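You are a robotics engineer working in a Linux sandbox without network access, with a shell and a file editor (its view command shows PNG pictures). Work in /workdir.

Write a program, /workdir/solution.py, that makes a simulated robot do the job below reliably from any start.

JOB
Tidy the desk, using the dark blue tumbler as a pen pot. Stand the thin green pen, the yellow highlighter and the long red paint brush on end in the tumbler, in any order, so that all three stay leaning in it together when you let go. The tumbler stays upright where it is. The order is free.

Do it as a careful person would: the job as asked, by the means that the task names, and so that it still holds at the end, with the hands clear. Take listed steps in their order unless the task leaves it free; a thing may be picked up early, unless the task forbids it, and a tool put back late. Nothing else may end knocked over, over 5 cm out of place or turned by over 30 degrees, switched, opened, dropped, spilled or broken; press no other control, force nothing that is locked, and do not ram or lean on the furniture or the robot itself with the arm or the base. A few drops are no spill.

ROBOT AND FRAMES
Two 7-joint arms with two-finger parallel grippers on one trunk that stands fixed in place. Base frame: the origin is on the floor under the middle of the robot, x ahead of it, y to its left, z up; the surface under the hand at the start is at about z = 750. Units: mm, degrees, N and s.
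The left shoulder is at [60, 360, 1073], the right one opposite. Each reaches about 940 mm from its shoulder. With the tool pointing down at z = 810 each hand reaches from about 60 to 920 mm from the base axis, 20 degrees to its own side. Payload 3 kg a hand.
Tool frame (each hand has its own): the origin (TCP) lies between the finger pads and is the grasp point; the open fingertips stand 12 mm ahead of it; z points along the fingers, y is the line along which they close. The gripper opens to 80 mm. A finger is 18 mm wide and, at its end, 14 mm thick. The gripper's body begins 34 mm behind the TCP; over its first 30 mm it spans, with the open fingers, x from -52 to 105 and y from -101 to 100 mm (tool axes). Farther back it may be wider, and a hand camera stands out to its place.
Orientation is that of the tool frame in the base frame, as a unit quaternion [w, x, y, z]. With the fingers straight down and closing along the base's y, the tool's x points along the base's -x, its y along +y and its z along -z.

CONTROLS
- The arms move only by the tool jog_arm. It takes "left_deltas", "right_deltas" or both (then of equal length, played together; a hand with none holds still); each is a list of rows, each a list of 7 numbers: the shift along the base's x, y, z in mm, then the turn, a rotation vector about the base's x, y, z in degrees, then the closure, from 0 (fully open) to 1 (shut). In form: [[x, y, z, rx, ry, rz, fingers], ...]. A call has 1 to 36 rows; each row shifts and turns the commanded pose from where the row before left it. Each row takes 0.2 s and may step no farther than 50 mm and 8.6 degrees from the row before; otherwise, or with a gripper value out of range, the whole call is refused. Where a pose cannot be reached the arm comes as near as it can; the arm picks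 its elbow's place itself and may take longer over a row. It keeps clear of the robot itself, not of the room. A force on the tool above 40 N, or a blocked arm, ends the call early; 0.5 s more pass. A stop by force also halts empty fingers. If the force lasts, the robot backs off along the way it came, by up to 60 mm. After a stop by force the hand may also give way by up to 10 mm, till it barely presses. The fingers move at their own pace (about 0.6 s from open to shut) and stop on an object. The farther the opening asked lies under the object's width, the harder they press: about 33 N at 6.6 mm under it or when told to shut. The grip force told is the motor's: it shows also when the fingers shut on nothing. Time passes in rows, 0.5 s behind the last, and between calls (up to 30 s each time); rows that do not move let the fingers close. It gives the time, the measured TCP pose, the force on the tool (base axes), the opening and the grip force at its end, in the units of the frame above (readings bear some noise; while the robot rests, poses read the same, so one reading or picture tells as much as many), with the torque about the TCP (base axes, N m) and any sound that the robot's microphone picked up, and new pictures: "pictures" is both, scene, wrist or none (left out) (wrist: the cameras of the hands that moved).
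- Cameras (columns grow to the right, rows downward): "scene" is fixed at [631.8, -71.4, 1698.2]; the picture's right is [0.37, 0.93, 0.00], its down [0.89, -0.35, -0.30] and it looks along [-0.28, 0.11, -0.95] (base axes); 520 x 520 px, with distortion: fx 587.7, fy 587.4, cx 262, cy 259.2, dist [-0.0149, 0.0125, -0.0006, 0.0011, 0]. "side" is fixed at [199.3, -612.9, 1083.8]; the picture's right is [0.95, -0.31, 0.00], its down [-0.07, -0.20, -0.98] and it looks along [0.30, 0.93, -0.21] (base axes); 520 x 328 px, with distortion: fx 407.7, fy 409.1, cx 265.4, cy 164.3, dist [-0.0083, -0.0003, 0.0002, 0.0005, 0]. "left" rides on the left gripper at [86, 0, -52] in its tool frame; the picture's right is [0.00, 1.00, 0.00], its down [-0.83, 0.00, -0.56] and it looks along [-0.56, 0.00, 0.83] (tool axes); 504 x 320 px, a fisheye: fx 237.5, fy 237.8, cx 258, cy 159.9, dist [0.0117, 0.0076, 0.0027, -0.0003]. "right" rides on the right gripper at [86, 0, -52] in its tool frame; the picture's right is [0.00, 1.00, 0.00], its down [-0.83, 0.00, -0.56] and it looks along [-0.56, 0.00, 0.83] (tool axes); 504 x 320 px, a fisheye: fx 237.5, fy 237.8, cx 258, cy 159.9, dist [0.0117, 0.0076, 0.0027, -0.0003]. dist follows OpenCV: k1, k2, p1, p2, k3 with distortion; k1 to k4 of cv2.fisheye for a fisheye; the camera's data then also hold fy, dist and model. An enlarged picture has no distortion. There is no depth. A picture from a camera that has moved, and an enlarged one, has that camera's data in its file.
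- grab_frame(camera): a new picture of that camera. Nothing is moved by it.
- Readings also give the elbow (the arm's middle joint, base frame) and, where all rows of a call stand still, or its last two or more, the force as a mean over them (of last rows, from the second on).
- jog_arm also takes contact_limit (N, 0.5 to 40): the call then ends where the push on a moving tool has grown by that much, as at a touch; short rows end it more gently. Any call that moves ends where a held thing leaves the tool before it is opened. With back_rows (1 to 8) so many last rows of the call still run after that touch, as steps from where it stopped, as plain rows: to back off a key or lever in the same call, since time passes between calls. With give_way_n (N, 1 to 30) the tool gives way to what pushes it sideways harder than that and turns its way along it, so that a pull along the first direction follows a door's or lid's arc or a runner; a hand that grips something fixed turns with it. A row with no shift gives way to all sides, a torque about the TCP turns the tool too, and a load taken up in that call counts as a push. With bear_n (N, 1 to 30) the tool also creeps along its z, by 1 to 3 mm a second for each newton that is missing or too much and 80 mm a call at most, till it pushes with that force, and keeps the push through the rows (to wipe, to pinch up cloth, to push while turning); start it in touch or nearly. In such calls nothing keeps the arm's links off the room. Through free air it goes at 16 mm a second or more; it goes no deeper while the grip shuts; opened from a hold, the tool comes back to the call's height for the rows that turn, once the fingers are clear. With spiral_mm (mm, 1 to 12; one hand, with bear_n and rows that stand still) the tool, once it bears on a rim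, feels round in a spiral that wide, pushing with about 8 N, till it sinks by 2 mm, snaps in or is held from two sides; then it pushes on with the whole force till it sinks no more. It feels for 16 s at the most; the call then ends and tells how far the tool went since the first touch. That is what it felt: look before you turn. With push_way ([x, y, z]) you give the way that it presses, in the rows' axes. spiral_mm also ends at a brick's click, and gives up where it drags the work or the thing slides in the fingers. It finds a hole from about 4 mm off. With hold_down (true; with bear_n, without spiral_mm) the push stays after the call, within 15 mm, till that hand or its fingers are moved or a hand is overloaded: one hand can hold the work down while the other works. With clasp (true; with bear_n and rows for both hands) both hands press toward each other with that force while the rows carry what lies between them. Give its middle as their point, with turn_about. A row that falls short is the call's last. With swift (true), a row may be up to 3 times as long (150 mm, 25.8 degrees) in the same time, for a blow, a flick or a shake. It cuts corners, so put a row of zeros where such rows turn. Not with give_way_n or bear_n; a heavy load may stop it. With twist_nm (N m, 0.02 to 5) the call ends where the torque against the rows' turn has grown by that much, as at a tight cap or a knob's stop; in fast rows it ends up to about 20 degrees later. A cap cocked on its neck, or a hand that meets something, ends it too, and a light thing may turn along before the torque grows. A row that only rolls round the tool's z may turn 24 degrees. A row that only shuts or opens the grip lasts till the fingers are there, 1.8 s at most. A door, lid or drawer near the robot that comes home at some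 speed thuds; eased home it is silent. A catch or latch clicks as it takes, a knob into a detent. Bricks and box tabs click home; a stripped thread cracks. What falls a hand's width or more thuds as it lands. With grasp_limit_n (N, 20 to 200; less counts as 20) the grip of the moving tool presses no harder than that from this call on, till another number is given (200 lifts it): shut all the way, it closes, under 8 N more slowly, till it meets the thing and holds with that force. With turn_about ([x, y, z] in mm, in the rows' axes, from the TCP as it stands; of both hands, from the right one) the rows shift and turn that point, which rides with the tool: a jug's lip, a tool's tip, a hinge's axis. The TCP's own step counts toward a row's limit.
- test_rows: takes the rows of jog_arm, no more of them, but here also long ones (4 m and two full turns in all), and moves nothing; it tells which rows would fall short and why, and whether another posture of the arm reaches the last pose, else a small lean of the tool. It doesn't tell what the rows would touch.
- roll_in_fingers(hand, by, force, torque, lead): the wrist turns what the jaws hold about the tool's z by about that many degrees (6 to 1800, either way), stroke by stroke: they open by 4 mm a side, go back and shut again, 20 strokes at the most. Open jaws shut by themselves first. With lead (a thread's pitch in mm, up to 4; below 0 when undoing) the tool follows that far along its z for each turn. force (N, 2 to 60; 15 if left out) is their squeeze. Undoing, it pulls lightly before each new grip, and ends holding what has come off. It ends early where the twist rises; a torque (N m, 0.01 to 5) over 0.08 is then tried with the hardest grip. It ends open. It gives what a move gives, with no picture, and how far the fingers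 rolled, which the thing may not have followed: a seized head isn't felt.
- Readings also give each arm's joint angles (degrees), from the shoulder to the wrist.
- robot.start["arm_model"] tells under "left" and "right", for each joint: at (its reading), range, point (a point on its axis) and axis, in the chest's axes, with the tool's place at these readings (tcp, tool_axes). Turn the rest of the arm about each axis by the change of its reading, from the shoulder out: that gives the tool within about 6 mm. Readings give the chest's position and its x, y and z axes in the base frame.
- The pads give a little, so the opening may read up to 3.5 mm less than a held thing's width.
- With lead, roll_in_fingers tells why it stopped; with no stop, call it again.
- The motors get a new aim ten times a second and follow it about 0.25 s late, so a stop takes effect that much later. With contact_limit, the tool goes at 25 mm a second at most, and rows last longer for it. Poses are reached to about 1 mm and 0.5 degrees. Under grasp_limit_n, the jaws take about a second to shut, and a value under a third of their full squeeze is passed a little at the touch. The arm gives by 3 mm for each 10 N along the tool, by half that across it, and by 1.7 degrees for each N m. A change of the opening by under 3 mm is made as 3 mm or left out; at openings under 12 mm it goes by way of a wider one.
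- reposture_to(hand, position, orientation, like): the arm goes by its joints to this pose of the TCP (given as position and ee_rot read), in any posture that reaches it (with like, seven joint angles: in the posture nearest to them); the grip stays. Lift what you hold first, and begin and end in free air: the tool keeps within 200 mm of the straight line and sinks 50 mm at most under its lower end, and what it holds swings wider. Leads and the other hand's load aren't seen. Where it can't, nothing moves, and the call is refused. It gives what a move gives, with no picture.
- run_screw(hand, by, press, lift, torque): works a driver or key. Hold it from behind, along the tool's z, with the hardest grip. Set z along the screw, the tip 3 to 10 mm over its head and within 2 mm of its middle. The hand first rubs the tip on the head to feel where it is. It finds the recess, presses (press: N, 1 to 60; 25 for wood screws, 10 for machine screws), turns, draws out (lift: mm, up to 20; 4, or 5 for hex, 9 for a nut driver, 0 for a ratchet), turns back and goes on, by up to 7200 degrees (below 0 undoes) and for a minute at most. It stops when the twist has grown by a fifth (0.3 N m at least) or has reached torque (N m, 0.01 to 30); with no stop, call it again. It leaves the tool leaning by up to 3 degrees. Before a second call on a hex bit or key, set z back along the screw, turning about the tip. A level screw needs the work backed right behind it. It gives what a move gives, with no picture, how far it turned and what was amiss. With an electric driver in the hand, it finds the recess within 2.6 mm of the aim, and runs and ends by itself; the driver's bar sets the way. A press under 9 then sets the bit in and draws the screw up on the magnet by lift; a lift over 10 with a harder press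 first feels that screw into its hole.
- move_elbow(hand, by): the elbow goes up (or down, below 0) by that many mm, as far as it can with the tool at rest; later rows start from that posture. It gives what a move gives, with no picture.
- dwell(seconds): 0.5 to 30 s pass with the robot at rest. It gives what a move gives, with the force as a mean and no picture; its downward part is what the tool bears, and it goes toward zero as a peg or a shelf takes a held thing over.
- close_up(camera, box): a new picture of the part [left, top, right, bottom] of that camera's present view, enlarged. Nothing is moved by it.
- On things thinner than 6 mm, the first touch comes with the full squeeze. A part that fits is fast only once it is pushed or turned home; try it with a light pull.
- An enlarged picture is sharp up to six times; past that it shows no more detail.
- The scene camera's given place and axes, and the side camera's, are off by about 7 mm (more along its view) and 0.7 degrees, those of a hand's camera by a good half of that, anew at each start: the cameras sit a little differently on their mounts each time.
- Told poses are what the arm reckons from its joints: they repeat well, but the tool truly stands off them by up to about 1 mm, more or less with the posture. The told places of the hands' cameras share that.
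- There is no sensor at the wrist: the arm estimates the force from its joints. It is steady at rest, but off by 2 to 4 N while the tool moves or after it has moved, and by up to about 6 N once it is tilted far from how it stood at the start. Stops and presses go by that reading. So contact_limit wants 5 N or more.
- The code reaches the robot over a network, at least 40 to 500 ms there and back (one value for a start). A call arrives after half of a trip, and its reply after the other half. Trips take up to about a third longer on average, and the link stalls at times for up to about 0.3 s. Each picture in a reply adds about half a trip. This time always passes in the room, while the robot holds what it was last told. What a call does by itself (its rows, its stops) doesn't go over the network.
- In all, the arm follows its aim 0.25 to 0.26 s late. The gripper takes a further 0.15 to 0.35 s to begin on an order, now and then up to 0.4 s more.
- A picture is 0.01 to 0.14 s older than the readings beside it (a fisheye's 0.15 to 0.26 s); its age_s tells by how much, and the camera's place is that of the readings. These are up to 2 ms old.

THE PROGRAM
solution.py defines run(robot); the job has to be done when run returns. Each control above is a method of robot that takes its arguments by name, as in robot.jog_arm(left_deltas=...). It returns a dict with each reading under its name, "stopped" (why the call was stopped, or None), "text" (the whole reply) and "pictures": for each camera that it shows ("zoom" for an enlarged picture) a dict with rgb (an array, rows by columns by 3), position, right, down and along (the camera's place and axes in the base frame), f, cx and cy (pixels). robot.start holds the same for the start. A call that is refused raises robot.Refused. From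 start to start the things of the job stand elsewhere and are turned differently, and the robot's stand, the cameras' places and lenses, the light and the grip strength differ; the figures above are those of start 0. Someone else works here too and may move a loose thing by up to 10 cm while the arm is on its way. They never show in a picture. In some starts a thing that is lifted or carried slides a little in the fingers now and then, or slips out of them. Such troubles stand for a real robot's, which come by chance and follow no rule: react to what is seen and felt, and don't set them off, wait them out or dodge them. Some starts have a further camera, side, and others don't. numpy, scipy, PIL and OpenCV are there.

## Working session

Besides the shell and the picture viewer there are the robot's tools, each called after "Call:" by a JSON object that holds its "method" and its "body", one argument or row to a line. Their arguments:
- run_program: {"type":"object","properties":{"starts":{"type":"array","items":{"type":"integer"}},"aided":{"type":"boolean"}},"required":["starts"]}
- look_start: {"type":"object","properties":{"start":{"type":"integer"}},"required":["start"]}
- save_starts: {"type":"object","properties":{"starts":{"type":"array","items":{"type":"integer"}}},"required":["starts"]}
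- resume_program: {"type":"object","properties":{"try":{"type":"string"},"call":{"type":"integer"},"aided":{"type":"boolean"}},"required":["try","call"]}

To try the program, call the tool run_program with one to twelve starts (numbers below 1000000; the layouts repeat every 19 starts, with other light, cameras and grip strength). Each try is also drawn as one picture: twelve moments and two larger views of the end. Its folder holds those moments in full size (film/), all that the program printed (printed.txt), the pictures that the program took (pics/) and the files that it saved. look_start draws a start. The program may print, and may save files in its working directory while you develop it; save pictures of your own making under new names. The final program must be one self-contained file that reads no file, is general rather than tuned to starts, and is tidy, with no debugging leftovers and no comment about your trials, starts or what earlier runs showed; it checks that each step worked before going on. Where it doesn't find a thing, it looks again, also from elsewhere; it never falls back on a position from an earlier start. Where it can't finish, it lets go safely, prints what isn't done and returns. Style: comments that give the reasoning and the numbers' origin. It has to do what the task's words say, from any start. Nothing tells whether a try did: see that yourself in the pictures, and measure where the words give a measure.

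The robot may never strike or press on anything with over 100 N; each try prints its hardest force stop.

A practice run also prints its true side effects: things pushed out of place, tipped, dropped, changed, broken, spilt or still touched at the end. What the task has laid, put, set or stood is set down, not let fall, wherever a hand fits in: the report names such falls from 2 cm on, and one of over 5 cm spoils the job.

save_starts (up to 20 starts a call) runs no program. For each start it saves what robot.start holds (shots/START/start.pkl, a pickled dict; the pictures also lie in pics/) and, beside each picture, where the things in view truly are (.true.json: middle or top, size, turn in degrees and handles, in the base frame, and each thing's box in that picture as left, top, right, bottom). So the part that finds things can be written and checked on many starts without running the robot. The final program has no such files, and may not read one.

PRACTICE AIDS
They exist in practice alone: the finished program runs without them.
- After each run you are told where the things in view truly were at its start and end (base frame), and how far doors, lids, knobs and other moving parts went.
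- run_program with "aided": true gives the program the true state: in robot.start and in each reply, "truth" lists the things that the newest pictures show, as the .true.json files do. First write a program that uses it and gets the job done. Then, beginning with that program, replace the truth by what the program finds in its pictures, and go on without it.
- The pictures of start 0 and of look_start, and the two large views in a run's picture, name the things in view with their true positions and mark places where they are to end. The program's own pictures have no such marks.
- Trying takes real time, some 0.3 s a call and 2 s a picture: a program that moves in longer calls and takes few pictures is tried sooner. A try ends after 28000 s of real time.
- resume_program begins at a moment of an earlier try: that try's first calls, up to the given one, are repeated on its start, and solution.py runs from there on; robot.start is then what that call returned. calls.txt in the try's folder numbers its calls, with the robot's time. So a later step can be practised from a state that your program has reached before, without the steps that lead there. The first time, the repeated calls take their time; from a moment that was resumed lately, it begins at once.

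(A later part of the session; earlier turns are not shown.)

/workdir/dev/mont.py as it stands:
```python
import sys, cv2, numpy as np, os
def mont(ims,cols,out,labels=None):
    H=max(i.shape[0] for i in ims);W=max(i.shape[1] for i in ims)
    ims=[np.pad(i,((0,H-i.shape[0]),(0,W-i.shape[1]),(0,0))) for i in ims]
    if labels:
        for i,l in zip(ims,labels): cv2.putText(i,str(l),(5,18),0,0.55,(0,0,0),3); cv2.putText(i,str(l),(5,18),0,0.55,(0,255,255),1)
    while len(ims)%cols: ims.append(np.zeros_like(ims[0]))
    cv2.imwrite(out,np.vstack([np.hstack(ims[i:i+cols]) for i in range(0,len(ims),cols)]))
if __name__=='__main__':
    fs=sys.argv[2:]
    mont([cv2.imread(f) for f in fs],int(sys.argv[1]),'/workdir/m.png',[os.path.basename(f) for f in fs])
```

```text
truly, parts that move: lower boom arm turns from -25 (shut) to 20 (open) degrees: -0 at the start, -0 to -0 on the way, -0 at the end; microphone turns from -35 (shut) to 35 (open) degrees: -0 at the start, -0 to -0 on the way, -0 at the end; upper boom arm turns from -20 (shut) to 45 (open) degrees: -0 at the start, -0 to -0 on the way, -0 at the end; boom swivel turns from -20 (shut) to 75 (open) degrees: -0 at the start, -0 to -0 on the way, -0 at the end; mouse wheel turns from 0 (shut) to 360 (open) degrees: 0 at the start, 0 to 0 on the way, 0 at the end; black keyboard plus key slides from 0 (shut) to 4 (open) mm: -0 at the start, -0 to -0 on the way, -0 at the end; black keyboard calc key slides from 0 (shut) to 4 (open) mm: -0 at the start, -0 to -0 on the way, -0 at the end; black keyboard number pad minus key slides from 0 (shut) to 4 (open) mm: -0 at the start, -0 to -0 on the way, -0 at the end
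left [ 11. -46. -17. 158.  -3.  62. -66.]
right [ 35. -46. -22. 158.  -9.  59. -44.]
left [  6. -25.  17. 152.  11.  57.  15.] [  6. -24.  17. 152.  10.  57.  15.]
left [ 22. -16.  16. 150. -30.  40. -89.] [ 23. -17.  16. 150. -30.  40. -90.]
left [ 24. -21.   1. 154.  21.  42. -80.] [ 24. -21.   1. 154.  21.  42. -80.]
left [  1. -44.  -7. 158.   5.  62. -72.]
right [ 31. -15.   4. 144.   5.  55.  32.] [ 31. -15.   5. 144.   5.  56.  32.]
right [ 41.  -4.   8. 136. -34.  47. -78.] [ 39.  -4.   9. 136. -33.  48. -79.]
right [ 36. -11.   1. 146.  20.  38. -67.] [ 36. -12.   2. 146.  20.  38. -68.]
right [ 19. -43.  -7. 158.   4.  58. -54.]
cpu 0.2

start 3: the program ran to its end; ended at 39 s after 23 calls; force stops 0; side effects: none; picture: runs/004_start3/film.png
truly, at the start (base frame, mm): pen middle [374.0, -125.0, 755.0], turned 88.0 degrees; travel tumbler middle [471.0, 17.0, 808.0], turned 76.0 degrees; highlighter middle [351.0, 70.0, 758.0], turned -162.0 degrees; paint brush middle [372.0, 130.0, 756.0], turned 0.0 degrees; lower boom arm middle [650.0, -206.0, 1029.0], turned to -0.0 degrees (shut -25.0, open 20.0); upper boom arm middle [648.0, 82.0, 1251.0], turned to -0.0 degrees (shut -20.0, open 45.0); microphone middle [650.0, 497.0, 1174.0], turned to -0.0 degrees (shut -35.0, open 35.0); boom swivel middle [650.0, -215.0, 806.0], turned to -0.0 degrees (shut -20.0, open 75.0); knotted sock middle [649.0, -211.0, 780.0]; mouse wheel middle [495.0, 416.0, 784.0], turned to 0.0 degrees (shut 0.0, open 360.0); computer mouse middle [465.0, 412.0, 773.0], turned -82.0 degrees; leather wallet middle [663.0, 113.0, 757.0]
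truly, at the end (base frame, mm): pen middle [374.0, -125.0, 755.0], turned 88.0 degrees; travel tumbler middle [471.0, 17.0, 808.0], turned 76.0 degrees; highlighter middle [351.0, 70.0, 758.0], turned -162.0 degrees; paint brush middle [372.0, 130.0, 756.0], turned 0.0 degrees; lower boom arm middle [650.0, -206.0, 1029.0], turned to -0.0 degrees (shut -25.0, open 20.0); microphone middle [650.0, 497.0, 1174.0], turned to -0.0 degrees (shut -35.0, open 35.0); computer mouse middle [465.0, 412.0, 773.0], turned -82.0 degrees; black keyboard mute key middle [450.0, 572.0, 774.0], slid to -0.0 (shut 0.0, open 4.0); black keyboard number pad enter key middle [469.0, 572.0, 774.0], slid to -0.0 (shut 0.0, open 4.0); black keyboard calc key middle [488.0, 573.0, 774.0], slid to -0.0 (shut 0.0, open 4.0); black keyboard number pad dot key middle [450.0, 591.0, 774.0], slid to -0.0 (shut 0.0, open 4.0); boom swivel middle [650.0, -215.0, 806.0], turned to -0.0 degrees (shut -20.0, open 75.0); black keyboard number pad three key middle [469.0, 591.0, 774.0], slid to -0.0 (shut 0.0, open 4.0); black keyboard plus key middle [507.0, 573.0, 774.0], slid to -0.0 (shut 0.0, open 4.0); black keyboard number pad six key middle [488.0, 592.0, 774.0], slid to -0.0 (shut 0.0, open 4.0); black keyboard number pad minus key middle [526.0, 574.0, 774.0], slid to -0.0 (shut 0.0, open 4.0)
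truly, parts that move: lower boom arm turns from -25 (shut) to 20 (open) degrees: -0 at the start, -0 to -0 on the way, -0 at the end; upper boom arm turns from -20 (shut) to 45 (open) degrees: -0 at the start, -0 to -0 on the way, -0 at the end; microphone turns from -35 (shut) to 35 (open) degrees: -0 at the start, -0 to -0 on the way, -0 at the end; boom swivel turns from -20 (shut) to 75 (open) degrees: -0 at the start, -0 to -0 on the way, -0 at the end; mouse wheel turns from 0 (shut) to 360 (open) degrees: 0 at the start, 0 to 0 on the way, 0 at the end; black keyboard mute key slides from 0 (shut) to 4 (open) mm: -0 at the start, -0 to -0 on the way, -0 at the end; black keyboard number pad enter key slides from 0 (shut) to 4 (open) mm: -0 at the start, -0 to -0 on the way, -0 at the end; black keyboard calc key slides from 0 (shut) to 4 (open) mm: -0 at the start, -0 to -0 on the way, -0 at the end
left [ 20. -48. -24. 158. -10.  63. -60.]
right [ 28. -44. -15. 158.  -3.  58. -48.]
left [ 16. -24.   7. 152.   6.  57.  19.] [ 16. -24.   7. 152.   6.  57.  19.]
left [ 32. -16.   7. 150. -34.  41. -87.] [ 31. -16.   8. 150. -34.  41. -87.]
left [ 32. -21.  -6. 154.  17.  41. -77.] [ 32. -21.  -6. 154.  17.  41. -77.]
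left [  9. -45. -14. 158.  -1.  62. -67.]
right [ 22. -15.  13. 144.   7.  56.  30.] [ 22. -15.  13. 144.   7.  56.  30.]
right [ 32.  -4.  16. 136. -33.  47. -79.] [ 32.  -4.  17. 136. -32.  47. -80.]
right [ 29. -12.   9. 145.  22.  39. -69.] [ 29. -12.   9. 146.  22.  39. -68.]
right [ 13. -43.  -2. 158.   9.  59. -58.]
cpu 0.2

start 4: the program ran to its end; ended at 40 s after 23 calls; force stops 0; side effects: none; picture: runs/004_start4/film.png
truly, at the start (base frame, mm): pen middle [352.0, -6.0, 755.0], turned -121.0 degrees; travel tumbler middle [523.0, 51.0, 808.0], turned 140.0 degrees; highlighter middle [537.0, -72.0, 758.0], turned 145.0 degrees; paint brush middle [372.0, 130.0, 756.0], turned 0.0 degrees; lower boom arm middle [650.0, -206.0, 1029.0], turned to -0.0 degrees (shut -25.0, open 20.0); microphone middle [650.0, 497.0, 1174.0], turned to -0.0 degrees (shut -35.0, open 35.0); upper boom arm middle [648.0, 82.0, 1251.0], turned to -0.0 degrees (shut -20.0, open 45.0); boom swivel middle [650.0, -215.0, 806.0], turned to -0.0 degrees (shut -20.0, open 75.0); knotted sock middle [649.0, -211.0, 780.0]; mouse wheel middle [495.0, 416.0, 784.0], turned to 0.0 degrees (shut 0.0, open 360.0); computer mouse middle [465.0, 412.0, 773.0], turned -82.0 degrees; studio speaker middle [888.0, 45.0, 930.0], turned -115.0 degrees; knotted sock middle [563.0, -227.0, 696.0]
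truly, at the end (base frame, mm): pen middle [352.0, -6.0, 755.0], turned -121.0 degrees; travel tumbler middle [523.0, 51.0, 808.0], turned 140.0 degrees; highlighter middle [537.0, -72.0, 758.0], turned 145.0 degrees; paint brush middle [372.0, 130.0, 756.0], turned 0.0 degrees; lower boom arm middle [650.0, -206.0, 1029.0], turned to -0.0 degrees (shut -25.0, open 20.0); microphone middle [650.0, 497.0, 1174.0], turned to -0.0 degrees (shut -35.0, open 35.0); computer mouse middle [465.0, 412.0, 773.0], turned -82.0 degrees; black keyboard mute key middle [450.0, 572.0, 774.0], slid to -0.0 (shut 0.0, open 4.0); black keyboard number pad enter key middle [469.0, 572.0, 774.0], slid to -0.0 (shut 0.0, open 4.0); black keyboard calc key middle [488.0, 573.0, 774.0], slid to -0.0 (shut 0.0, open 4.0); black keyboard number pad dot key middle [449.0, 591.0, 774.0], slid to -0.0 (shut 0.0, open 4.0); boom swivel middle [650.0, -215.0, 806.0], turned to -0.0 degrees (shut -20.0, open 75.0); black keyboard number pad three key middle [468.0, 591.0, 774.0], slid to -0.0 (shut 0.0, open 4.0); black keyboard plus key middle [507.0, 573.0, 774.0], slid to -0.0 (shut 0.0, open 4.0); black keyboard number pad six key middle [487.0, 592.0, 774.0], slid to -0.0 (shut 0.0, open 4.0); black keyboard number pad minus key middle [526.0, 574.0, 774.0], slid to -0.0 (shut 0.0, open 4.0)
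truly, parts that move: lower boom arm turns from -25 (shut) to 20 (open) degrees: -0 at the start, -0 to -0 on the way, -0 at the end; microphone turns from -35 (shut) to 35 (open) degrees: -0 at the start, -0 to -0 on the way, -0 at the end; upper boom arm turns from -20 (shut) to 45 (open) degrees: -0 at the start, -0 to -0 on the way, -0 at the end; boom swivel turns from -20 (shut) to 75 (open) degrees: -0 at the start, -0 to -0 on the way, -0 at the end; mouse wheel turns from 0 (shut) to 360 (open) degrees: 0 at the start, 0 to 0 on the way, 0 at the end; black keyboard mute key slides from 0 (shut) to 4 (open) mm: -0 at the start, -0 to -0 on the way, -0 at the end; black keyboard number pad enter key slides from 0 (shut) to 4 (open) mm: -0 at the start, -0 to -0 on the way, -0 at the end; black keyboard calc key slides from 0 (shut) to 4 (open) mm: -0 at the start, -0 to -0 on the way, -0 at the end
left [ 17. -47. -22. 158.  -7.  63. -62.]
right [ 28. -44. -15. 158.  -4.  58. -48.]
left [ 13. -24.  10. 152.   7.  57.  18.] [ 12. -24.  11. 152.   7.  57.  18.]
left [ 29. -16.  10. 150. -33.  41. -88.] [ 28. -16.  10. 150. -33.  41. -88.]
left [ 29. -21.  -4. 154.  18.  42. -78.] [ 29. -21.  -4. 154.  19.  42. -78.]
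left [  6. -44. -12. 158.   1.  62. -69.]
right [ 23. -15.  12. 144.   7.  56.  30.] [ 22. -15.  13. 144.   7.  56.  31.]
right [ 33.  -4.  16. 136. -33.  47. -79.] [ 32.  -4.  17. 136. -33.  48. -79.]
right [ 29. -12.   8. 145.  22.  39. -69.] [ 29. -12.   9. 145.  22.  39. -68.]
right [ 14. -43.  -2. 159.   8.  58. -58.]
cpu 0.2

start 5: the program ran to its end; ended at 41 s after 23 calls; force stops 0; side effects: none; picture: runs/004_start5/film.png
truly, at the start (base frame, mm): pen middle [385.0, 187.0, 755.0], turned 6.0 degrees; travel tumbler middle [529.0, 173.0, 808.0], turned 89.0 degrees; highlighter middle [583.0, -25.0, 758.0], turned -157.0 degrees; paint brush middle [440.0, 74.0, 756.0], turned -4.0 degrees; upper boom arm middle [648.0, 82.0, 1251.0], turned to -0.0 degrees (shut -20.0, open 45.0); lower boom arm middle [650.0, -206.0, 1029.0], turned to -0.0 degrees (shut -25.0, open 20.0); microphone middle [650.0, 497.0, 1174.0], turned to -0.0 degrees (shut -35.0, open 35.0); boom swivel middle [650.0, -215.0, 806.0], turned to -0.0 degrees (shut -20.0, open 75.0); computer mouse middle [465.0, 412.0, 773.0], turned -82.0 degrees; knotted sock middle [649.0, -211.0, 780.0]; studio speaker middle [888.0, 45.0, 930.0], turned -115.0 degrees; leather wallet middle [663.0, 114.0, 757.0]; black keyboard mute key middle [450.0, 572.0, 774.0], slid to -0.0 (shut 0.0, open 4.0); black keyboard number pad enter key middle [469.0, 572.0, 774.0], slid to -0.0 (shut 0.0, open 4.0); black keyboard calc key middle [488.0, 573.0, 774.0], slid to -0.0 (shut 0.0, open 4.0)
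truly, at the end (base frame, mm): pen middle [385.0, 187.0, 755.0], turned 6.0 degrees; travel tumbler middle [529.0, 173.0, 808.0], turned 89.0 degrees; highlighter middle [583.0, -25.0, 758.0], turned -157.0 degrees; paint brush middle [440.0, 74.0, 756.0], turned -4.0 degrees; lower boom arm middle [650.0, -206.0, 1029.0], turned to -0.0 degrees (shut -25.0, open 20.0); microphone middle [650.0, 497.0, 1174.0], turned to -0.0 degrees (shut -35.0, open 35.0); computer mouse middle [465.0, 412.0, 773.0], turned -82.0 degrees; black keyboard mute key middle [450.0, 572.0, 774.0], slid to -0.0 (shut 0.0, open 4.0); black keyboard number pad enter key middle [469.0, 572.0, 774.0], slid to -0.0 (shut 0.0, open 4.0); black keyboard calc key middle [488.0, 573.0, 774.0], slid to -0.0 (shut 0.0, open 4.0); black keyboard number pad dot key middle [449.0, 591.0, 774.0], slid to -0.0 (shut 0.0, open 4.0); black keyboard number pad three key middle [468.0, 591.0, 774.0], slid to -0.0 (shut 0.0, open 4.0); boom swivel middle [650.0, -215.0, 806.0], turned to -0.0 degrees (shut -20.0, open 75.0); black keyboard plus key middle [507.0, 573.0, 774.0], slid to -0.0 (shut 0.0, open 4.0); black keyboard number pad six key middle [487.0, 592.0, 774.0], slid to -0.0 (shut 0.0, open 4.0); black keyboard number pad minus key middle [526.0, 574.0, 774.0], slid to -0.0 (shut 0.0, open 4.0)
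truly, parts that move: upper boom arm turns from -20 (shut) to 45 (open) degrees: -0 at the start, -0 to -0 on the way, -0 at the end; lower boom arm turns from -25 (shut) to 20 (open) degrees: -0 at the start, -0 to -0 on the way, -0 at the end; microphone turns from -35 (shut) to 35 (open) degrees: -0 at the start, -0 to -0 on the way, -0 at the end; boom swivel turns from -20 (shut) to 75 (open) degrees: -0 at the start, -0 to -0 on the way, -0 at the end; black keyboard mute key slides from 0 (shut) to 4 (open) mm: -0 at the start, -0 to -0 on the way, -0 at the end; black keyboard number pad enter key slides from 0 (shut) to 4 (open) mm: -0 at the start, -0 to -0 on the way, -0 at the end; black keyboard calc key slides from 0 (shut) to 4 (open) mm: -0 at the start, -0 to -0 on the way, -0 at the end; black keyboard number pad dot key slides from 0 (shut) to 4 (open) mm: -0 at the start, -0 to -0 on the way, -0 at the end
left [ 18. -47. -22. 158.  -8.  63. -61.]
right [ 34. -46. -21. 158.  -8.  59. -44.]
left [ 13. -24.  10. 152.   7.  57.  18.] [ 13. -24.  10. 152.   7.  58.  18.]
left [ 29. -16.   9. 150. -33.  41. -87.] [ 29. -16.  10. 150. -32.  41. -88.]
left [ 30. -21.  -4. 154.  18.  42. -78.] [ 30. -21.  -4. 154.  18.  42. -78.]
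left [  6. -44. -12. 158.   1.  62. -69.]
right [ 30. -15.   5. 144.   5.  55.  32.] [ 30. -15.   6. 144.   5.  56.  32.]
right [ 40.  -4.   9. 136. -33.  47. -79.] [ 38.  -3.  10. 136. -33.  48. -79.]
right [ 35. -11.   2. 146.  20.  38. -68.] [ 35. -11.   2. 145.  21.  38. -68.]
right [ 18. -43.  -6. 158.   4.  59. -55.]
cpu 0.2

start 6: the program ran to its end; ended at 38 s after 23 calls; force stops 0; side effects: none; picture: runs/004_start6/film.png
truly, at the start (base frame, mm): pen middle [343.0, -95.0, 755.0], turned 90.0 degrees; travel tumbler middle [423.0, 30.0, 808.0], turned 27.0 degrees; highlighter middle [559.0, -38.0, 758.0], turned -53.0 degrees; paint brush middle [434.0, 155.0, 756.0], turned -172.0 degrees; lower boom arm middle [650.0, -256.0, 1029.0], turned to -0.0 degrees (shut -25.0, open 20.0); microphone middle [650.0, 447.0, 1174.0], turned to -0.0 degrees (shut -35.0, open 35.0); upper boom arm middle [648.0, 32.0, 1251.0], turned to -0.0 degrees (shut -20.0, open 45.0); mouse wheel middle [495.0, 366.0, 784.0], turned to 0.0 degrees (shut 0.0, open 360.0); boom swivel middle [650.0, -265.0, 806.0], turned to -0.0 degrees (shut -20.0, open 75.0); computer mouse middle [465.0, 362.0, 773.0], turned -82.0 degrees; knotted sock middle [649.0, -261.0, 780.0]; black keyboard plus key middle [507.0, 523.0, 774.0], slid to -0.0 (shut 0.0, open 4.0); black keyboard calc key middle [488.0, 523.0, 774.0], slid to -0.0 (shut 0.0, open 4.0); black keyboard number pad minus key middle [526.0, 524.0, 774.0], slid to -0.0 (shut 0.0, open 4.0); black keyboard number pad enter key middle [469.0, 522.0, 774.0], slid to -0.0 (shut 0.0, open 4.0); black keyboard rec key middle [545.0, 524.0, 774.0], slid to -0.0 (shut 0.0, open 4.0)
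truly, at the end (base frame, mm): pen middle [343.0, -95.0, 755.0], turned 90.0 degrees; travel tumbler middle [423.0, 30.0, 808.0], turned 27.0 degrees; highlighter middle [559.0, -38.0, 758.0], turned -53.0 degrees; paint brush middle [434.0, 155.0, 756.0], turned -172.0 degrees; lower boom arm middle [650.0, -256.0, 1029.0], turned to -0.0 degrees (shut -25.0, open 20.0); microphone middle [650.0, 447.0, 1174.0], turned to -0.0 degrees (shut -35.0, open 35.0); mouse wheel middle [495.0, 366.0, 784.0], turned to 0.0 degrees (shut 0.0, open 360.0); computer mouse middle [465.0, 362.0, 773.0], turned -82.0 degrees; black keyboard mute key middle [450.0, 522.0, 774.0], slid to -0.0 (shut 0.0, open 4.0); black keyboard number pad enter key middle [469.0, 522.0, 774.0], slid to -0.0 (shut 0.0, open 4.0); black keyboard number pad dot key middle [450.0, 541.0, 774.0], slid to -0.0 (shut 0.0, open 4.0); black keyboard calc key middle [488.0, 523.0, 774.0], slid to -0.0 (shut 0.0, open 4.0); black keyboard number pad three key middle [469.0, 541.0, 774.0], slid to -0.0 (shut 0.0, open 4.0); black keyboard plus key middle [507.0, 523.0, 774.0], slid to -0.0 (shut 0.0, open 4.0); black keyboard number pad six key middle [488.0, 542.0, 774.0], slid to -0.0 (shut 0.0, open 4.0); black keyboard number pad zero key middle [449.0, 560.0, 774.0], slid to -0.0 (shut 0.0, open 4.0)
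truly, parts that move: lower boom arm turns from -25 (shut) to 20 (open) degrees: -0 at the start, -0 to -0 on the way, -0 at the end; microphone turns from -35 (shut) to 35 (open) degrees: -0 at the start, -0 to -0 on the way, -0 at the end; upper boom arm turns from -20 (shut) to 45 (open) degrees: -0 at the start, -0 to -0 on the way, -0 at the end; mouse wheel turns from 0 (shut) to 360 (open) degrees: 0 at the start, 0 to 0 on the way, 0 at the end; boom swivel turns from -20 (shut) to 75 (open) degrees: -0 at the start, -0 to -0 on the way, -0 at the end; black keyboard plus key slides from 0 (shut) to 4 (open) mm: -0 at the start, -0 to -0 on the way, -0 at the end; black keyboard calc key slides from 0 (shut) to 4 (open) mm: -0 at the start, -0 to -0 on the way, -0 at the end; black keyboard number pad minus key slides from 0 (shut) to 4 (open) mm: -0 at the start, -0 to -0 on the way, -0 at the end
left [ 17. -47. -22. 158.  -7.  63. -62.]
right [ 29. -44. -17. 158.  -4.  59. -48.]
left [ 13. -24.  10. 152.   7.  57.  18.] [ 13. -24.  10. 152.   7.  57.  18.]
left [ 29. -16.  10. 150. -33.  41. -88.] [ 29. -16.  10. 150. -32.  41. -88.]
left [ 29. -21.  -4. 154.  18.  42. -78.] [ 29. -20.  -4. 154.  18.  42. -78.]
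left [  6. -45. -12. 158.   2.  62. -69.]
right [ 24. -15.  11. 144.   7.  55.  30.] [ 24. -15.  12. 143.   7.  56.  31.]
right [ 34.  -4.  15. 136. -33.  47. -79.] [ 33.  -4.  16. 136. -33.  48. -80.]
right [ 30. -12.   7. 145.  22.  39. -69.] [ 30. -12.   8. 146.  22.  38. -68.]
right [ 14. -43.  -3. 158.   7.  59. -57.]
cpu 0.2

start 7: the program ran to its end; ended at 38 s after 23 calls; force stops 0; side effects: none; picture: runs/004_start7/film.png
truly, at the start (base frame, mm): pen middle [492.0, 89.0, 755.0], turned -9.0 degrees; travel tumbler middle [547.0, 234.0, 808.0], turned -85.0 degrees; highlighter middle [491.0, -68.0, 758.0], turned 4.0 degrees; paint brush middle [372.0, 180.0, 756.0], turned 0.0 degrees; lower boom arm middle [650.0, -156.0, 1029.0], turned to -0.0 degrees (shut -25.0, open 20.0); microphone middle [650.0, 547.0, 1174.0], turned to -0.0 degrees (shut -35.0, open 35.0); upper boom arm middle [648.0, 132.0, 1251.0], turned to -0.0 degrees (shut -20.0, open 45.0); boom swivel middle [650.0, -165.0, 806.0], turned to -0.0 degrees (shut -20.0, open 75.0); knotted sock middle [649.0, -161.0, 780.0]; mouse wheel middle [495.0, 466.0, 784.0], turned to 0.0 degrees (shut 0.0, open 360.0); computer mouse middle [465.0, 462.0, 773.0], turned -82.0 degrees; studio speaker middle [888.0, 95.0, 930.0], turned -115.0 degrees
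truly, at the end (base frame, mm): pen middle [492.0, 89.0, 755.0], turned -9.0 degrees; travel tumbler middle [547.0, 234.0, 808.0], turned -85.0 degrees; highlighter middle [491.0, -68.0, 758.0], turned 4.0 degrees; paint brush middle [372.0, 180.0, 756.0], turned 0.0 degrees; lower boom arm middle [650.0, -156.0, 1029.0], turned to -0.0 degrees (shut -25.0, open 20.0); mouse wheel middle [495.0, 466.0, 784.0], turned to 0.0 degrees (shut 0.0, open 360.0); computer mouse middle [465.0, 462.0, 773.0], turned -82.0 degrees; microphone middle [650.0, 547.0, 1174.0], turned to -0.0 degrees (shut -35.0, open 35.0); boom swivel middle [650.0, -165.0, 806.0], turned to -0.0 degrees (shut -20.0, open 75.0); upper boom arm middle [648.0, 132.0, 1251.0], turned to -0.0 degrees (shut -20.0, open 45.0); black keyboard mute key middle [450.0, 622.0, 774.0], slid to -0.0 (shut 0.0, open 4.0); black keyboard number pad enter key middle [469.0, 622.0, 774.0], slid to -0.0 (shut 0.0, open 4.0); black keyboard calc key middle [488.0, 623.0, 774.0], slid to -0.0 (shut 0.0, open 4.0); black keyboard number pad dot key middle [450.0, 641.0, 774.0], slid to -0.0 (shut 0.0, open 4.0); black keyboard plus key middle [507.0, 623.0, 774.0], slid to -0.0 (shut 0.0, open 4.0); black keyboard number pad three key middle [469.0, 641.0, 774.0], slid to -0.0 (shut 0.0, open 4.0)
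truly, parts that move: lower boom arm turns from -25 (shut) to 20 (open) degrees: -0 at the start, -0 to -0 on the way, -0 at the end; microphone turns from -35 (shut) to 35 (open) degrees: -0 at the start, -0 to -0 on the way, -0 at the end; upper boom arm turns from -20 (shut) to 45 (open) degrees: -0 at the start, -0 to -0 on the way, -0 at the end; boom swivel turns from -20 (shut) to 75 (open) degrees: -0 at the start, -0 to -0 on the way, -0 at the end; mouse wheel turns from 0 (shut) to 360 (open) degrees: 0 at the start, 0 to 0 on the way, 0 at the end; black keyboard mute key slides from 0 (shut) to 4 (open) mm: -0 at the start, -0 to -0 on the way, -0 at the end; black keyboard number pad enter key slides from 0 (shut) to 4 (open) mm: -0 at the start, -0 to -0 on the way, -0 at the end; black keyboard calc key slides from 0 (shut) to 4 (open) mm: -0 at the start, -0 to -0 on the way, -0 at the end
left [ 16. -47. -21. 158.  -7.  63. -62.]
right [ 34. -46. -21. 158.  -9.  59. -44.]
left [ 12. -24.  11. 152.   8.  57.  17.] [ 12. -24.  11. 152.   8.  57.  18.]
left [ 28. -16.  10. 150. -32.  41. -88.] [ 28. -16.  10. 150. -32.  41. -88.]
left [ 29. -21.  -3. 154.  19.  42. -78.] [ 29. -20.  -3. 154.  18.  42. -78.]
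left [  6. -45. -11. 158.   2.  62. -70.]
right [ 31. -15.   5. 144.   5.  55.  32.] [ 30. -15.   6. 144.   5.  56.  32.]
right [ 40.  -4.   9. 136. -33.  47. -79.] [ 38.  -3.  10. 136. -33.  48. -79.]
right [ 35. -11.   2. 146.  20.  38. -68.] [ 35. -12.   3. 146.  20.  38. -67.]
right [ 19. -43.  -6. 158.   4.  59. -55.]
cpu 0.2

start 8: the program ran to its end; ended at 42 s after 23 calls; force stops 0; side effects: none; picture: runs/004_start8/film.png
truly, at the start (base frame, mm): pen middle [404.0, -22.0, 755.0], turned 115.0 degrees; travel tumbler middle [656.0, -53.0, 808.0], turned -112.0 degrees; highlighter middle [530.0, -97.0, 758.0], turned 124.0 degrees; paint brush middle [422.0, 80.0, 756.0], turned 0.0 degrees; lower boom arm middle [700.0, -256.0, 1029.0], turned to -0.0 degrees (shut -25.0, open 20.0); upper boom arm middle [698.0, 32.0, 1251.0], turned to -0.0 degrees (shut -20.0, open 45.0); boom swivel middle [700.0, -265.0, 806.0], turned to -0.0 degrees (shut -20.0, open 75.0); knotted sock middle [699.0, -261.0, 780.0]; microphone middle [700.0, 447.0, 1174.0], turned to -0.0 degrees (shut -35.0, open 35.0); knotted sock middle [613.0, -277.0, 696.0]; mouse wheel middle [545.0, 366.0, 784.0], turned to 0.0 degrees (shut 0.0, open 360.0); computer mouse middle [515.0, 362.0, 773.0], turned -82.0 degrees
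truly, at the end (base frame, mm): pen middle [404.0, -22.0, 755.0], turned 115.0 degrees; travel tumbler middle [656.0, -53.0, 808.0], turned -112.0 degrees; highlighter middle [530.0, -97.0, 758.0], turned 124.0 degrees; paint brush middle [422.0, 80.0, 756.0], turned 0.0 degrees; lower boom arm middle [700.0, -256.0, 1029.0], turned to -0.0 degrees (shut -25.0, open 20.0); mouse wheel middle [545.0, 366.0, 784.0], turned to 0.0 degrees (shut 0.0, open 360.0); computer mouse middle [515.0, 362.0, 773.0], turned -82.0 degrees; microphone middle [700.0, 447.0, 1174.0], turned to -0.0 degrees (shut -35.0, open 35.0); black keyboard mute key middle [500.0, 522.0, 774.0], slid to -0.0 (shut 0.0, open 4.0); black keyboard number pad enter key middle [519.0, 522.0, 774.0], slid to -0.0 (shut 0.0, open 4.0); black keyboard number pad dot key middle [499.0, 541.0, 774.0], slid to -0.0 (shut 0.0, open 4.0); black keyboard calc key middle [538.0, 523.0, 774.0], slid to -0.0 (shut 0.0, open 4.0); black keyboard number pad three key middle [518.0, 541.0, 774.0], slid to -0.0 (shut 0.0, open 4.0); black keyboard number pad zero key middle [499.0, 560.0, 774.0], slid to -0.0 (shut 0.0, open 4.0); black keyboard number pad six key middle [537.0, 542.0, 774.0], slid to -0.0 (shut 0.0, open 4.0); black keyboard plus key middle [557.0, 523.0, 774.0], slid to -0.0 (shut 0.0, open 4.0)
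truly, parts that move: lower boom arm turns from -25 (shut) to 20 (open) degrees: -0 at the start, -0 to -0 on the way, -0 at the end; upper boom arm turns from -20 (shut) to 45 (open) degrees: -0 at the start, -0 to -0 on the way, -0 at the end; boom swivel turns from -20 (shut) to 75 (open) degrees: -0 at the start, -0 to -0 on the way, -0 at the end; microphone turns from -35 (shut) to 35 (open) degrees: -0 at the start, -0 to -0 on the way, -0 at the end; mouse wheel turns from 0 (shut) to 360 (open) degrees: 0 at the start, 0 to 0 on the way, 0 at the end; black keyboard mute key slides from 0 (shut) to 4 (open) mm: -0 at the start, -0 to -0 on the way, -0 at the end; black keyboard number pad enter key slides from 0 (shut) to 4 (open) mm: -0 at the start, -0 to -0 on the way, -0 at the end; black keyboard number pad dot key slides from 0 (shut) to 4 (open) mm: -0 at the start, -0 to -0 on the way, -0 at the end
left [ 24. -50. -29. 158. -14.  64. -56.]
right [ 24. -44. -12. 158.  -0.  58. -51.]
left [ 22. -24.   1. 152.   3.  57.  21.] [ 21. -24.   2. 152.   3.  57.  21.]
left [ 38. -15.   1. 150. -36.  42. -85.] [ 36. -16.   2. 150. -35.  42. -86.]
left [ 37. -21. -11. 154.  14.  41. -75.] [ 38. -21. -13. 154.  13.  41. -74.]
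left [ 13. -46. -18. 158.  -4.  62. -65.]
right [ 18. -16.  17. 144.   9.  56.  29.] [ 18. -16.  18. 144.   9.  56.  29.]
right [ 28.  -4.  21. 136. -32.  47. -79.] [ 27.  -4.  21. 136. -32.  47. -80.]
right [ 25. -12.  12. 145.  23.  39. -70.] [ 25. -12.  12. 145.  23.  39. -69.]
right [ 10. -43.   2. 158.  11.  59. -60.]
cpu 0.2

start 9: the program ran to its end; ended at 39 s after 23 calls; force stops 0; side effects: none; picture: runs/004_start9/film.png
truly, at the start (base frame, mm): pen middle [410.0, 95.0, 755.0], turned -127.0 degrees; travel tumbler middle [583.0, 121.0, 808.0], turned 92.0 degrees; highlighter middle [532.0, -64.0, 758.0], turned -28.0 degrees; paint brush middle [461.0, 203.0, 756.0], turned -5.0 degrees; microphone middle [700.0, 497.0, 1174.0], turned to -0.0 degrees (shut -35.0, open 35.0); lower boom arm middle [700.0, -206.0, 1029.0], turned to -0.0 degrees (shut -25.0, open 20.0); upper boom arm middle [698.0, 82.0, 1251.0], turned to -0.0 degrees (shut -20.0, open 45.0); computer mouse middle [515.0, 412.0, 773.0], turned -82.0 degrees; black keyboard mute key middle [500.0, 572.0, 774.0], slid to -0.0 (shut 0.0, open 4.0); black keyboard number pad enter key middle [519.0, 572.0, 774.0], slid to -0.0 (shut 0.0, open 4.0); black keyboard calc key middle [538.0, 573.0, 774.0], slid to -0.0 (shut 0.0, open 4.0); black keyboard plus key middle [557.0, 573.0, 774.0], slid to -0.0 (shut 0.0, open 4.0); black keyboard number pad minus key middle [576.0, 574.0, 774.0], slid to -0.0 (shut 0.0, open 4.0); black keyboard number pad dot key middle [500.0, 591.0, 774.0], slid to -0.0 (shut 0.0, open 4.0); black keyboard number pad three key middle [519.0, 591.0, 774.0], slid to -0.0 (shut 0.0, open 4.0); black keyboard rec key middle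 [595.0, 574.0, 774.0], slid to -0.0 (shut 0.0, open 4.0)
truly, at the end (base frame, mm): pen middle [410.0, 95.0, 755.0], turned -127.0 degrees; travel tumbler middle [583.0, 121.0, 808.0], turned 92.0 degrees; highlighter middle [532.0, -64.0, 758.0], turned -28.0 degrees; paint brush middle [461.0, 203.0, 756.0], turned -5.0 degrees; lower boom arm middle [700.0, -206.0, 1029.0], turned to -0.0 degrees (shut -25.0, open 20.0); computer mouse middle [515.0, 412.0, 773.0], turned -82.0 degrees; microphone middle [700.0, 497.0, 1174.0], turned to -0.0 degrees (shut -35.0, open 35.0); black keyboard mute key middle [500.0, 572.0, 774.0], slid to -0.0 (shut 0.0, open 4.0); black keyboard number pad enter key middle [519.0, 572.0, 774.0], slid to -0.0 (shut 0.0, open 4.0); black keyboard number pad dot key middle [500.0, 591.0, 774.0], slid to -0.0 (shut 0.0, open 4.0); black keyboard calc key middle [538.0, 573.0, 774.0], slid to -0.0 (shut 0.0, open 4.0); black keyboard number pad three key middle [519.0, 591.0, 774.0], slid to -0.0 (shut 0.0, open 4.0); black keyboard number pad zero key middle [499.0, 610.0, 774.0], slid to -0.0 (shut 0.0, open 4.0); black keyboard plus key middle [557.0, 573.0, 774.0], slid to -0.0 (shut 0.0, open 4.0); black keyboard number pad six key middle [538.0, 592.0, 774.0], slid to -0.0 (shut 0.0, open 4.0); black keyboard number pad two key middle [518.0, 610.0, 774.0], slid to -0.0 (shut 0.0, open 4.0)
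truly, parts that move: microphone turns from -35 (shut) to 35 (open) degrees: -0 at the start, -0 to -0 on the way, -0 at the end; lower boom arm turns from -25 (shut) to 20 (open) degrees: -0 at the start, -0 to -0 on the way, -0 at the end; upper boom arm turns from -20 (shut) to 45 (open) degrees: -0 at the start, -0 to -0 on the way, -0 at the end; black keyboard mute key slides from 0 (shut) to 4 (open) mm: -0 at the start, -0 to -0 on the way, -0 at the end; black keyboard number pad enter key slides from 0 (shut) to 4 (open) mm: -0 at the start, -0 to -0 on the way, -0 at the end; black keyboard calc key slides from 0 (shut) to 4 (open) mm: -0 at the start, -0 to -0 on the way, -0 at the end; black keyboard plus key slides from 0 (shut) to 4 (open) mm: -0 at the start, -0 to -0 on the way, -0 at the end; black keyboard number pad minus key slides from 0 (shut) to 4 (open) mm: -0 at the start, -0 to -0 on the way, -0 at the end
left [ 17. -47. -22. 158.  -7.  63. -62.]
right [ 32. -45. -19. 158.  -7.  59. -46.]
left [ 13. -24.  10. 152.   7.  57.  18.] [ 12. -24.  11. 152.   7.  57.  18.]
left [ 29. -16.  10. 150. -32.  41. -88.] [ 28. -16.  10. 150. -32.  41. -88.]
left [ 29. -21.  -4. 154.  19.  42. -78.] [ 29. -20.  -4. 154.  19.  42. -78.]
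left [  6. -44. -11. 158.   1.  62. -69.]
right [ 27. -15.   8. 144.   6.  55.  31.] [ 27. -15.   8. 144.   6.  55.  31.]
right [ 37.  -4.  11. 136. -33.  47. -79.] [ 36.  -4.  13. 136. -33.  47. -79.]
right [ 33. -11.   5. 145.  21.  39. -68.] [ 33. -12.   5. 146.  21.  39. -68.]
right [ 17. -43.  -5. 158.   5.  59. -56.]
cpu 0.2

start 10: the program ran to its end; ended at 39 s after 23 calls; force stops 0; side effects: none; picture: runs/004_start10/film.png
truly, at the start (base frame, mm): pen middle [426.0, 40.0, 755.0], turned 15.0 degrees; travel tumbler middle [559.0, 23.0, 808.0], turned -73.0 degrees; highlighter middle [421.0, -67.0, 758.0], turned -152.0 degrees; paint brush middle [473.0, 170.0, 756.0], turned 8.0 degrees; lower boom arm middle [700.0, -206.0, 1029.0], turned to -0.0 degrees (shut -25.0, open 20.0); microphone middle [700.0, 497.0, 1174.0], turned to -0.0 degrees (shut -35.0, open 35.0); upper boom arm middle [698.0, 82.0, 1251.0], turned to -0.0 degrees (shut -20.0, open 45.0); boom swivel middle [700.0, -215.0, 806.0], turned to -0.0 degrees (shut -20.0, open 75.0); knotted sock middle [699.0, -211.0, 780.0]; computer mouse middle [515.0, 412.0, 773.0], turned -82.0 degrees; knotted sock middle [613.0, -227.0, 696.0]
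truly, at the end (base frame, mm): pen middle [426.0, 40.0, 755.0], turned 15.0 degrees; travel tumbler middle [559.0, 23.0, 808.0], turned -73.0 degrees; highlighter middle [421.0, -67.0, 758.0], turned -152.0 degrees; paint brush middle [473.0, 170.0, 756.0], turned 8.0 degrees; lower boom arm middle [700.0, -206.0, 1029.0], turned to -0.0 degrees (shut -25.0, open 20.0); computer mouse middle [515.0, 412.0, 773.0], turned -82.0 degrees; microphone middle [700.0, 497.0, 1174.0], turned to -0.0 degrees (shut -35.0, open 35.0); black keyboard mute key middle [500.0, 572.0, 774.0], slid to -0.0 (shut 0.0, open 4.0); black keyboard number pad enter key middle [519.0, 572.0, 774.0], slid to -0.0 (shut 0.0, open 4.0); black keyboard number pad dot key middle [500.0, 591.0, 774.0], slid to -0.0 (shut 0.0, open 4.0); black keyboard calc key middle [538.0, 573.0, 774.0], slid to -0.0 (shut 0.0, open 4.0); black keyboard number pad three key middle [519.0, 591.0, 774.0], slid to -0.0 (shut 0.0, open 4.0); black keyboard number pad zero key middle [499.0, 610.0, 774.0], slid to -0.0 (shut 0.0, open 4.0); black keyboard plus key middle [557.0, 573.0, 774.0], slid to -0.0 (shut 0.0, open 4.0); black keyboard number pad six key middle [538.0, 592.0, 774.0], slid to -0.0 (shut 0.0, open 4.0); black keyboard number pad two key middle [518.0, 610.0, 774.0], slid to -0.0 (shut 0.0, open 4.0)
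truly, parts that move: lower boom arm turns from -25 (shut) to 20 (open) degrees: -0 at the start, -0 to -0 on the way, -0 at the end; microphone turns from -35 (shut) to 35 (open) degrees: -0 at the start, -0 to -0 on the way, -0 at the end; upper boom arm turns from -20 (shut) to 45 (open) degrees: -0 at the start, -0 to -0 on the way, -0 at the end; boom swivel turns from -20 (shut) to 75 (open) degrees: -0 at the start, -0 to -0 on the way, -0 at the end; black keyboard mute key slides from 0 (shut) to 4 (open) mm: -0 at the start, -0 to -0 on the way, -0 at the end; black keyboard number pad enter key slides from 0 (shut) to 4 (open) mm: -0 at the start, -0 to -0 on the way, -0 at the end; black keyboard number pad dot key slides from 0 (shut) to 4 (open) mm: -0 at the start, -0 to -0 on the way, -0 at the end; black keyboard calc key slides from 0 (shut) to 4 (open) mm: -0 at the start, -0 to -0 on the way, -0 at the end
left [ 17. -47. -22. 158.  -8.  63. -62.]
right [ 28. -44. -16. 158.  -4.  59. -48.]
left [ 13. -24.  10. 152.   7.  57.  18.] [ 13. -24.  10. 152.   7.  57.  18.]
left [ 29. -16.  10. 150. -33.  41. -88.] [ 29. -16.  10. 150. -32.  41. -88.]
left [ 29. -21.  -4. 154.  18.  42. -78.] [ 29. -21.  -4. 154.  18.  41. -78.]
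left [  6. -44. -12. 158.   2.  62. -69.]
right [ 23. -15.  12. 144.   7.  55.  30.] [ 23. -15.  12. 143.   7.  56.  31.]
right [ 33.  -4.  16. 136. -33.  47. -79.] [ 32.  -4.  17. 136. -33.  47. -79.]
right [ 29. -12.   8. 145.  22.  39. -69.] [ 29. -12.   8. 145.  22.  39. -69.]
right [ 14. -43.  -2. 158.   8.  59. -58.]
cpu 0.2

start 11: the program ran to its end; ended at 47 s after 23 calls; force stops 0; side effects: none; picture: runs/004_start11/film.png
truly, at the start (base frame, mm): pen middle [521.0, 210.0, 755.0], turned 14.0 degrees; travel tumbler middle [511.0, -15.0, 808.0], turned 109.0 degrees; highlighter middle [424.0, -136.0, 758.0], turned 104.0 degrees; paint brush middle [422.0, 144.0, 756.0], turned -92.0 degrees; lower boom arm middle [650.0, -206.0, 1029.0], turned to -0.0 degrees (shut -25.0, open 20.0); upper boom arm middle [648.0, 82.0, 1251.0], turned to -0.0 degrees (shut -20.0, open 45.0); microphone middle [650.0, 497.0, 1174.0], turned to -0.0 degrees (shut -35.0, open 35.0); boom swivel middle [650.0, -215.0, 806.0], turned to -0.0 degrees (shut -20.0, open 75.0); knotted sock middle [649.0, -211.0, 780.0]; computer mouse middle [465.0, 412.0, 773.0], turned -82.0 degrees
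truly, at the end (base frame, mm): pen middle [521.0, 210.0, 755.0], turned 14.0 degrees; travel tumbler middle [511.0, -15.0, 808.0], turned 109.0 degrees; highlighter middle [424.0, -136.0, 758.0], turned 104.0 degrees; paint brush middle [422.0, 144.0, 756.0], turned -92.0 degrees; lower boom arm middle [650.0, -206.0, 1029.0], turned to -0.0 degrees (shut -25.0, open 20.0); microphone middle [650.0, 497.0, 1174.0], turned to -0.0 degrees (shut -35.0, open 35.0); computer mouse middle [465.0, 412.0, 773.0], turned -82.0 degrees; black keyboard mute key middle [450.0, 572.0, 774.0], slid to -0.0 (shut 0.0, open 4.0); black keyboard number pad enter key middle [469.0, 572.0, 774.0], slid to -0.0 (shut 0.0, open 4.0); black keyboard calc key middle [488.0, 573.0, 774.0], slid to -0.0 (shut 0.0, open 4.0); black keyboard number pad dot key middle [450.0, 591.0, 774.0], slid to -0.0 (shut 0.0, open 4.0); boom swivel middle [650.0, -215.0, 806.0], turned to -0.0 degrees (shut -20.0, open 75.0); black keyboard number pad three key middle [469.0, 591.0, 774.0], slid to -0.0 (shut 0.0, open 4.0); black keyboard plus key middle [507.0, 573.0, 774.0], slid to -0.0 (shut 0.0, open 4.0); black keyboard number pad six key middle [488.0, 592.0, 774.0], slid to -0.0 (shut 0.0, open 4.0); black keyboard number pad minus key middle [526.0, 574.0, 774.0], slid to -0.0 (shut 0.0, open 4.0)
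truly, parts that move: lower boom arm turns from -25 (shut) to 20 (open) degrees: -0 at the start, -0 to -0 on the way, -0 at the end; upper boom arm turns from -20 (shut) to 45 (open) degrees: -0 at the start, -0 to -0 on the way, -0 at the end; microphone turns from -35 (shut) to 35 (open) degrees: -0 at the start, -0 to -0 on the way, -0 at the end; boom swivel turns from -20 (shut) to 75 (open) degrees: -0 at the start, -0 to -0 on the way, -0 at the end; black keyboard mute key slides from 0 (shut) to 4 (open) mm: -0 at the start, -0 to -0 on the way, -0 at the end; black keyboard number pad enter key slides from 0 (shut) to 4 (open) mm: -0 at the start, -0 to -0 on the way, -0 at the end; black keyboard calc key slides from 0 (shut) to 4 (open) mm: -0 at the start, -0 to -0 on the way, -0 at the end; black keyboard number pad dot key slides from 0 (shut) to 4 (open) mm: -0 at the start, -0 to -0 on the way, -0 at the end
left [ 18. -47. -22. 158.  -8.  63. -61.]
right [ 30. -45. -17. 158.  -5.  58. -47.]
left [ 13. -24.  10. 152.   7.  57.  18.] [ 13. -24.  10. 152.   7.  57.  18.]
left [ 29. -16.   9. 150. -33.  41. -87.] [ 29. -16.  10. 150. -33.  41. -87.]
left [ 30. -21.  -4. 154.  18.  42. -77.] [ 30. -21.  -4. 154.  18.  42. -78.]
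left [  6. -45. -12. 158.   1.  62. -69.]
right [ 25. -15.  10. 144.   7.  55.  31.] [ 24. -15.  11. 144.   7.  56.  31.]
right [ 35.  -4.  14. 136. -33.  47. -79.] [ 34.  -4.  15. 136. -33.  48. -79.]
right [ 31. -12.   7. 145.  21.  39. -69.] [ 31. -12.   7. 146.  22.  38. -69.]
right [ 15. -43.  -3. 158.   7.  59. -56.]
cpu 0.2
```

```bash
cd /workdir; ls runs; cat runs/*start7/printed.txt
```

```text
002_start0
003_start10
004_start0
004_start1
004_start10
004_start11
004_start2
004_start3
004_start4
004_start5
004_start6
004_start7
004_start8
004_start9
left [ 16. -47. -21. 158.  -7.  63. -62.]
right [ 34. -46. -21. 158.  -9.  59. -44.]
left [ 12. -24.  11. 152.   8.  57.  17.] [ 12. -24.  11. 152.   8.  57.  18.]
left [ 28. -16.  10. 150. -32.  41. -88.] [ 28. -16.  10. 150. -32.  41. -88.]
left [ 29. -21.  -3. 154.  19.  42. -78.] [ 29. -20.  -3. 154.  18.  42. -78.]
left [  6. -45. -11. 158.   2.  62. -70.]
right [ 31. -15.   5. 144.   5.  55.  32.] [ 30. -15.   6. 144.   5.  56.  32.]
right [ 40.  -4.   9. 136. -33.  47. -79.] [ 38.  -3.  10. 136. -33.  48. -79.]
right [ 35. -11.   2. 146.  20.  38. -68.] [ 35. -12.   3. 146.  20.  38. -67.]
right [ 19. -43.  -6. 158.   4.  59. -55.]
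cpu 0.2
```

```bash
cd /workdir/runs/004_start8/pics; python3 /workdir/dev/mont.py 4 $(ls *.png | grep -v '^000' | grep -v zoom | grep -v scene) $(ls *zoom.png)
```

```text
(no output)
```

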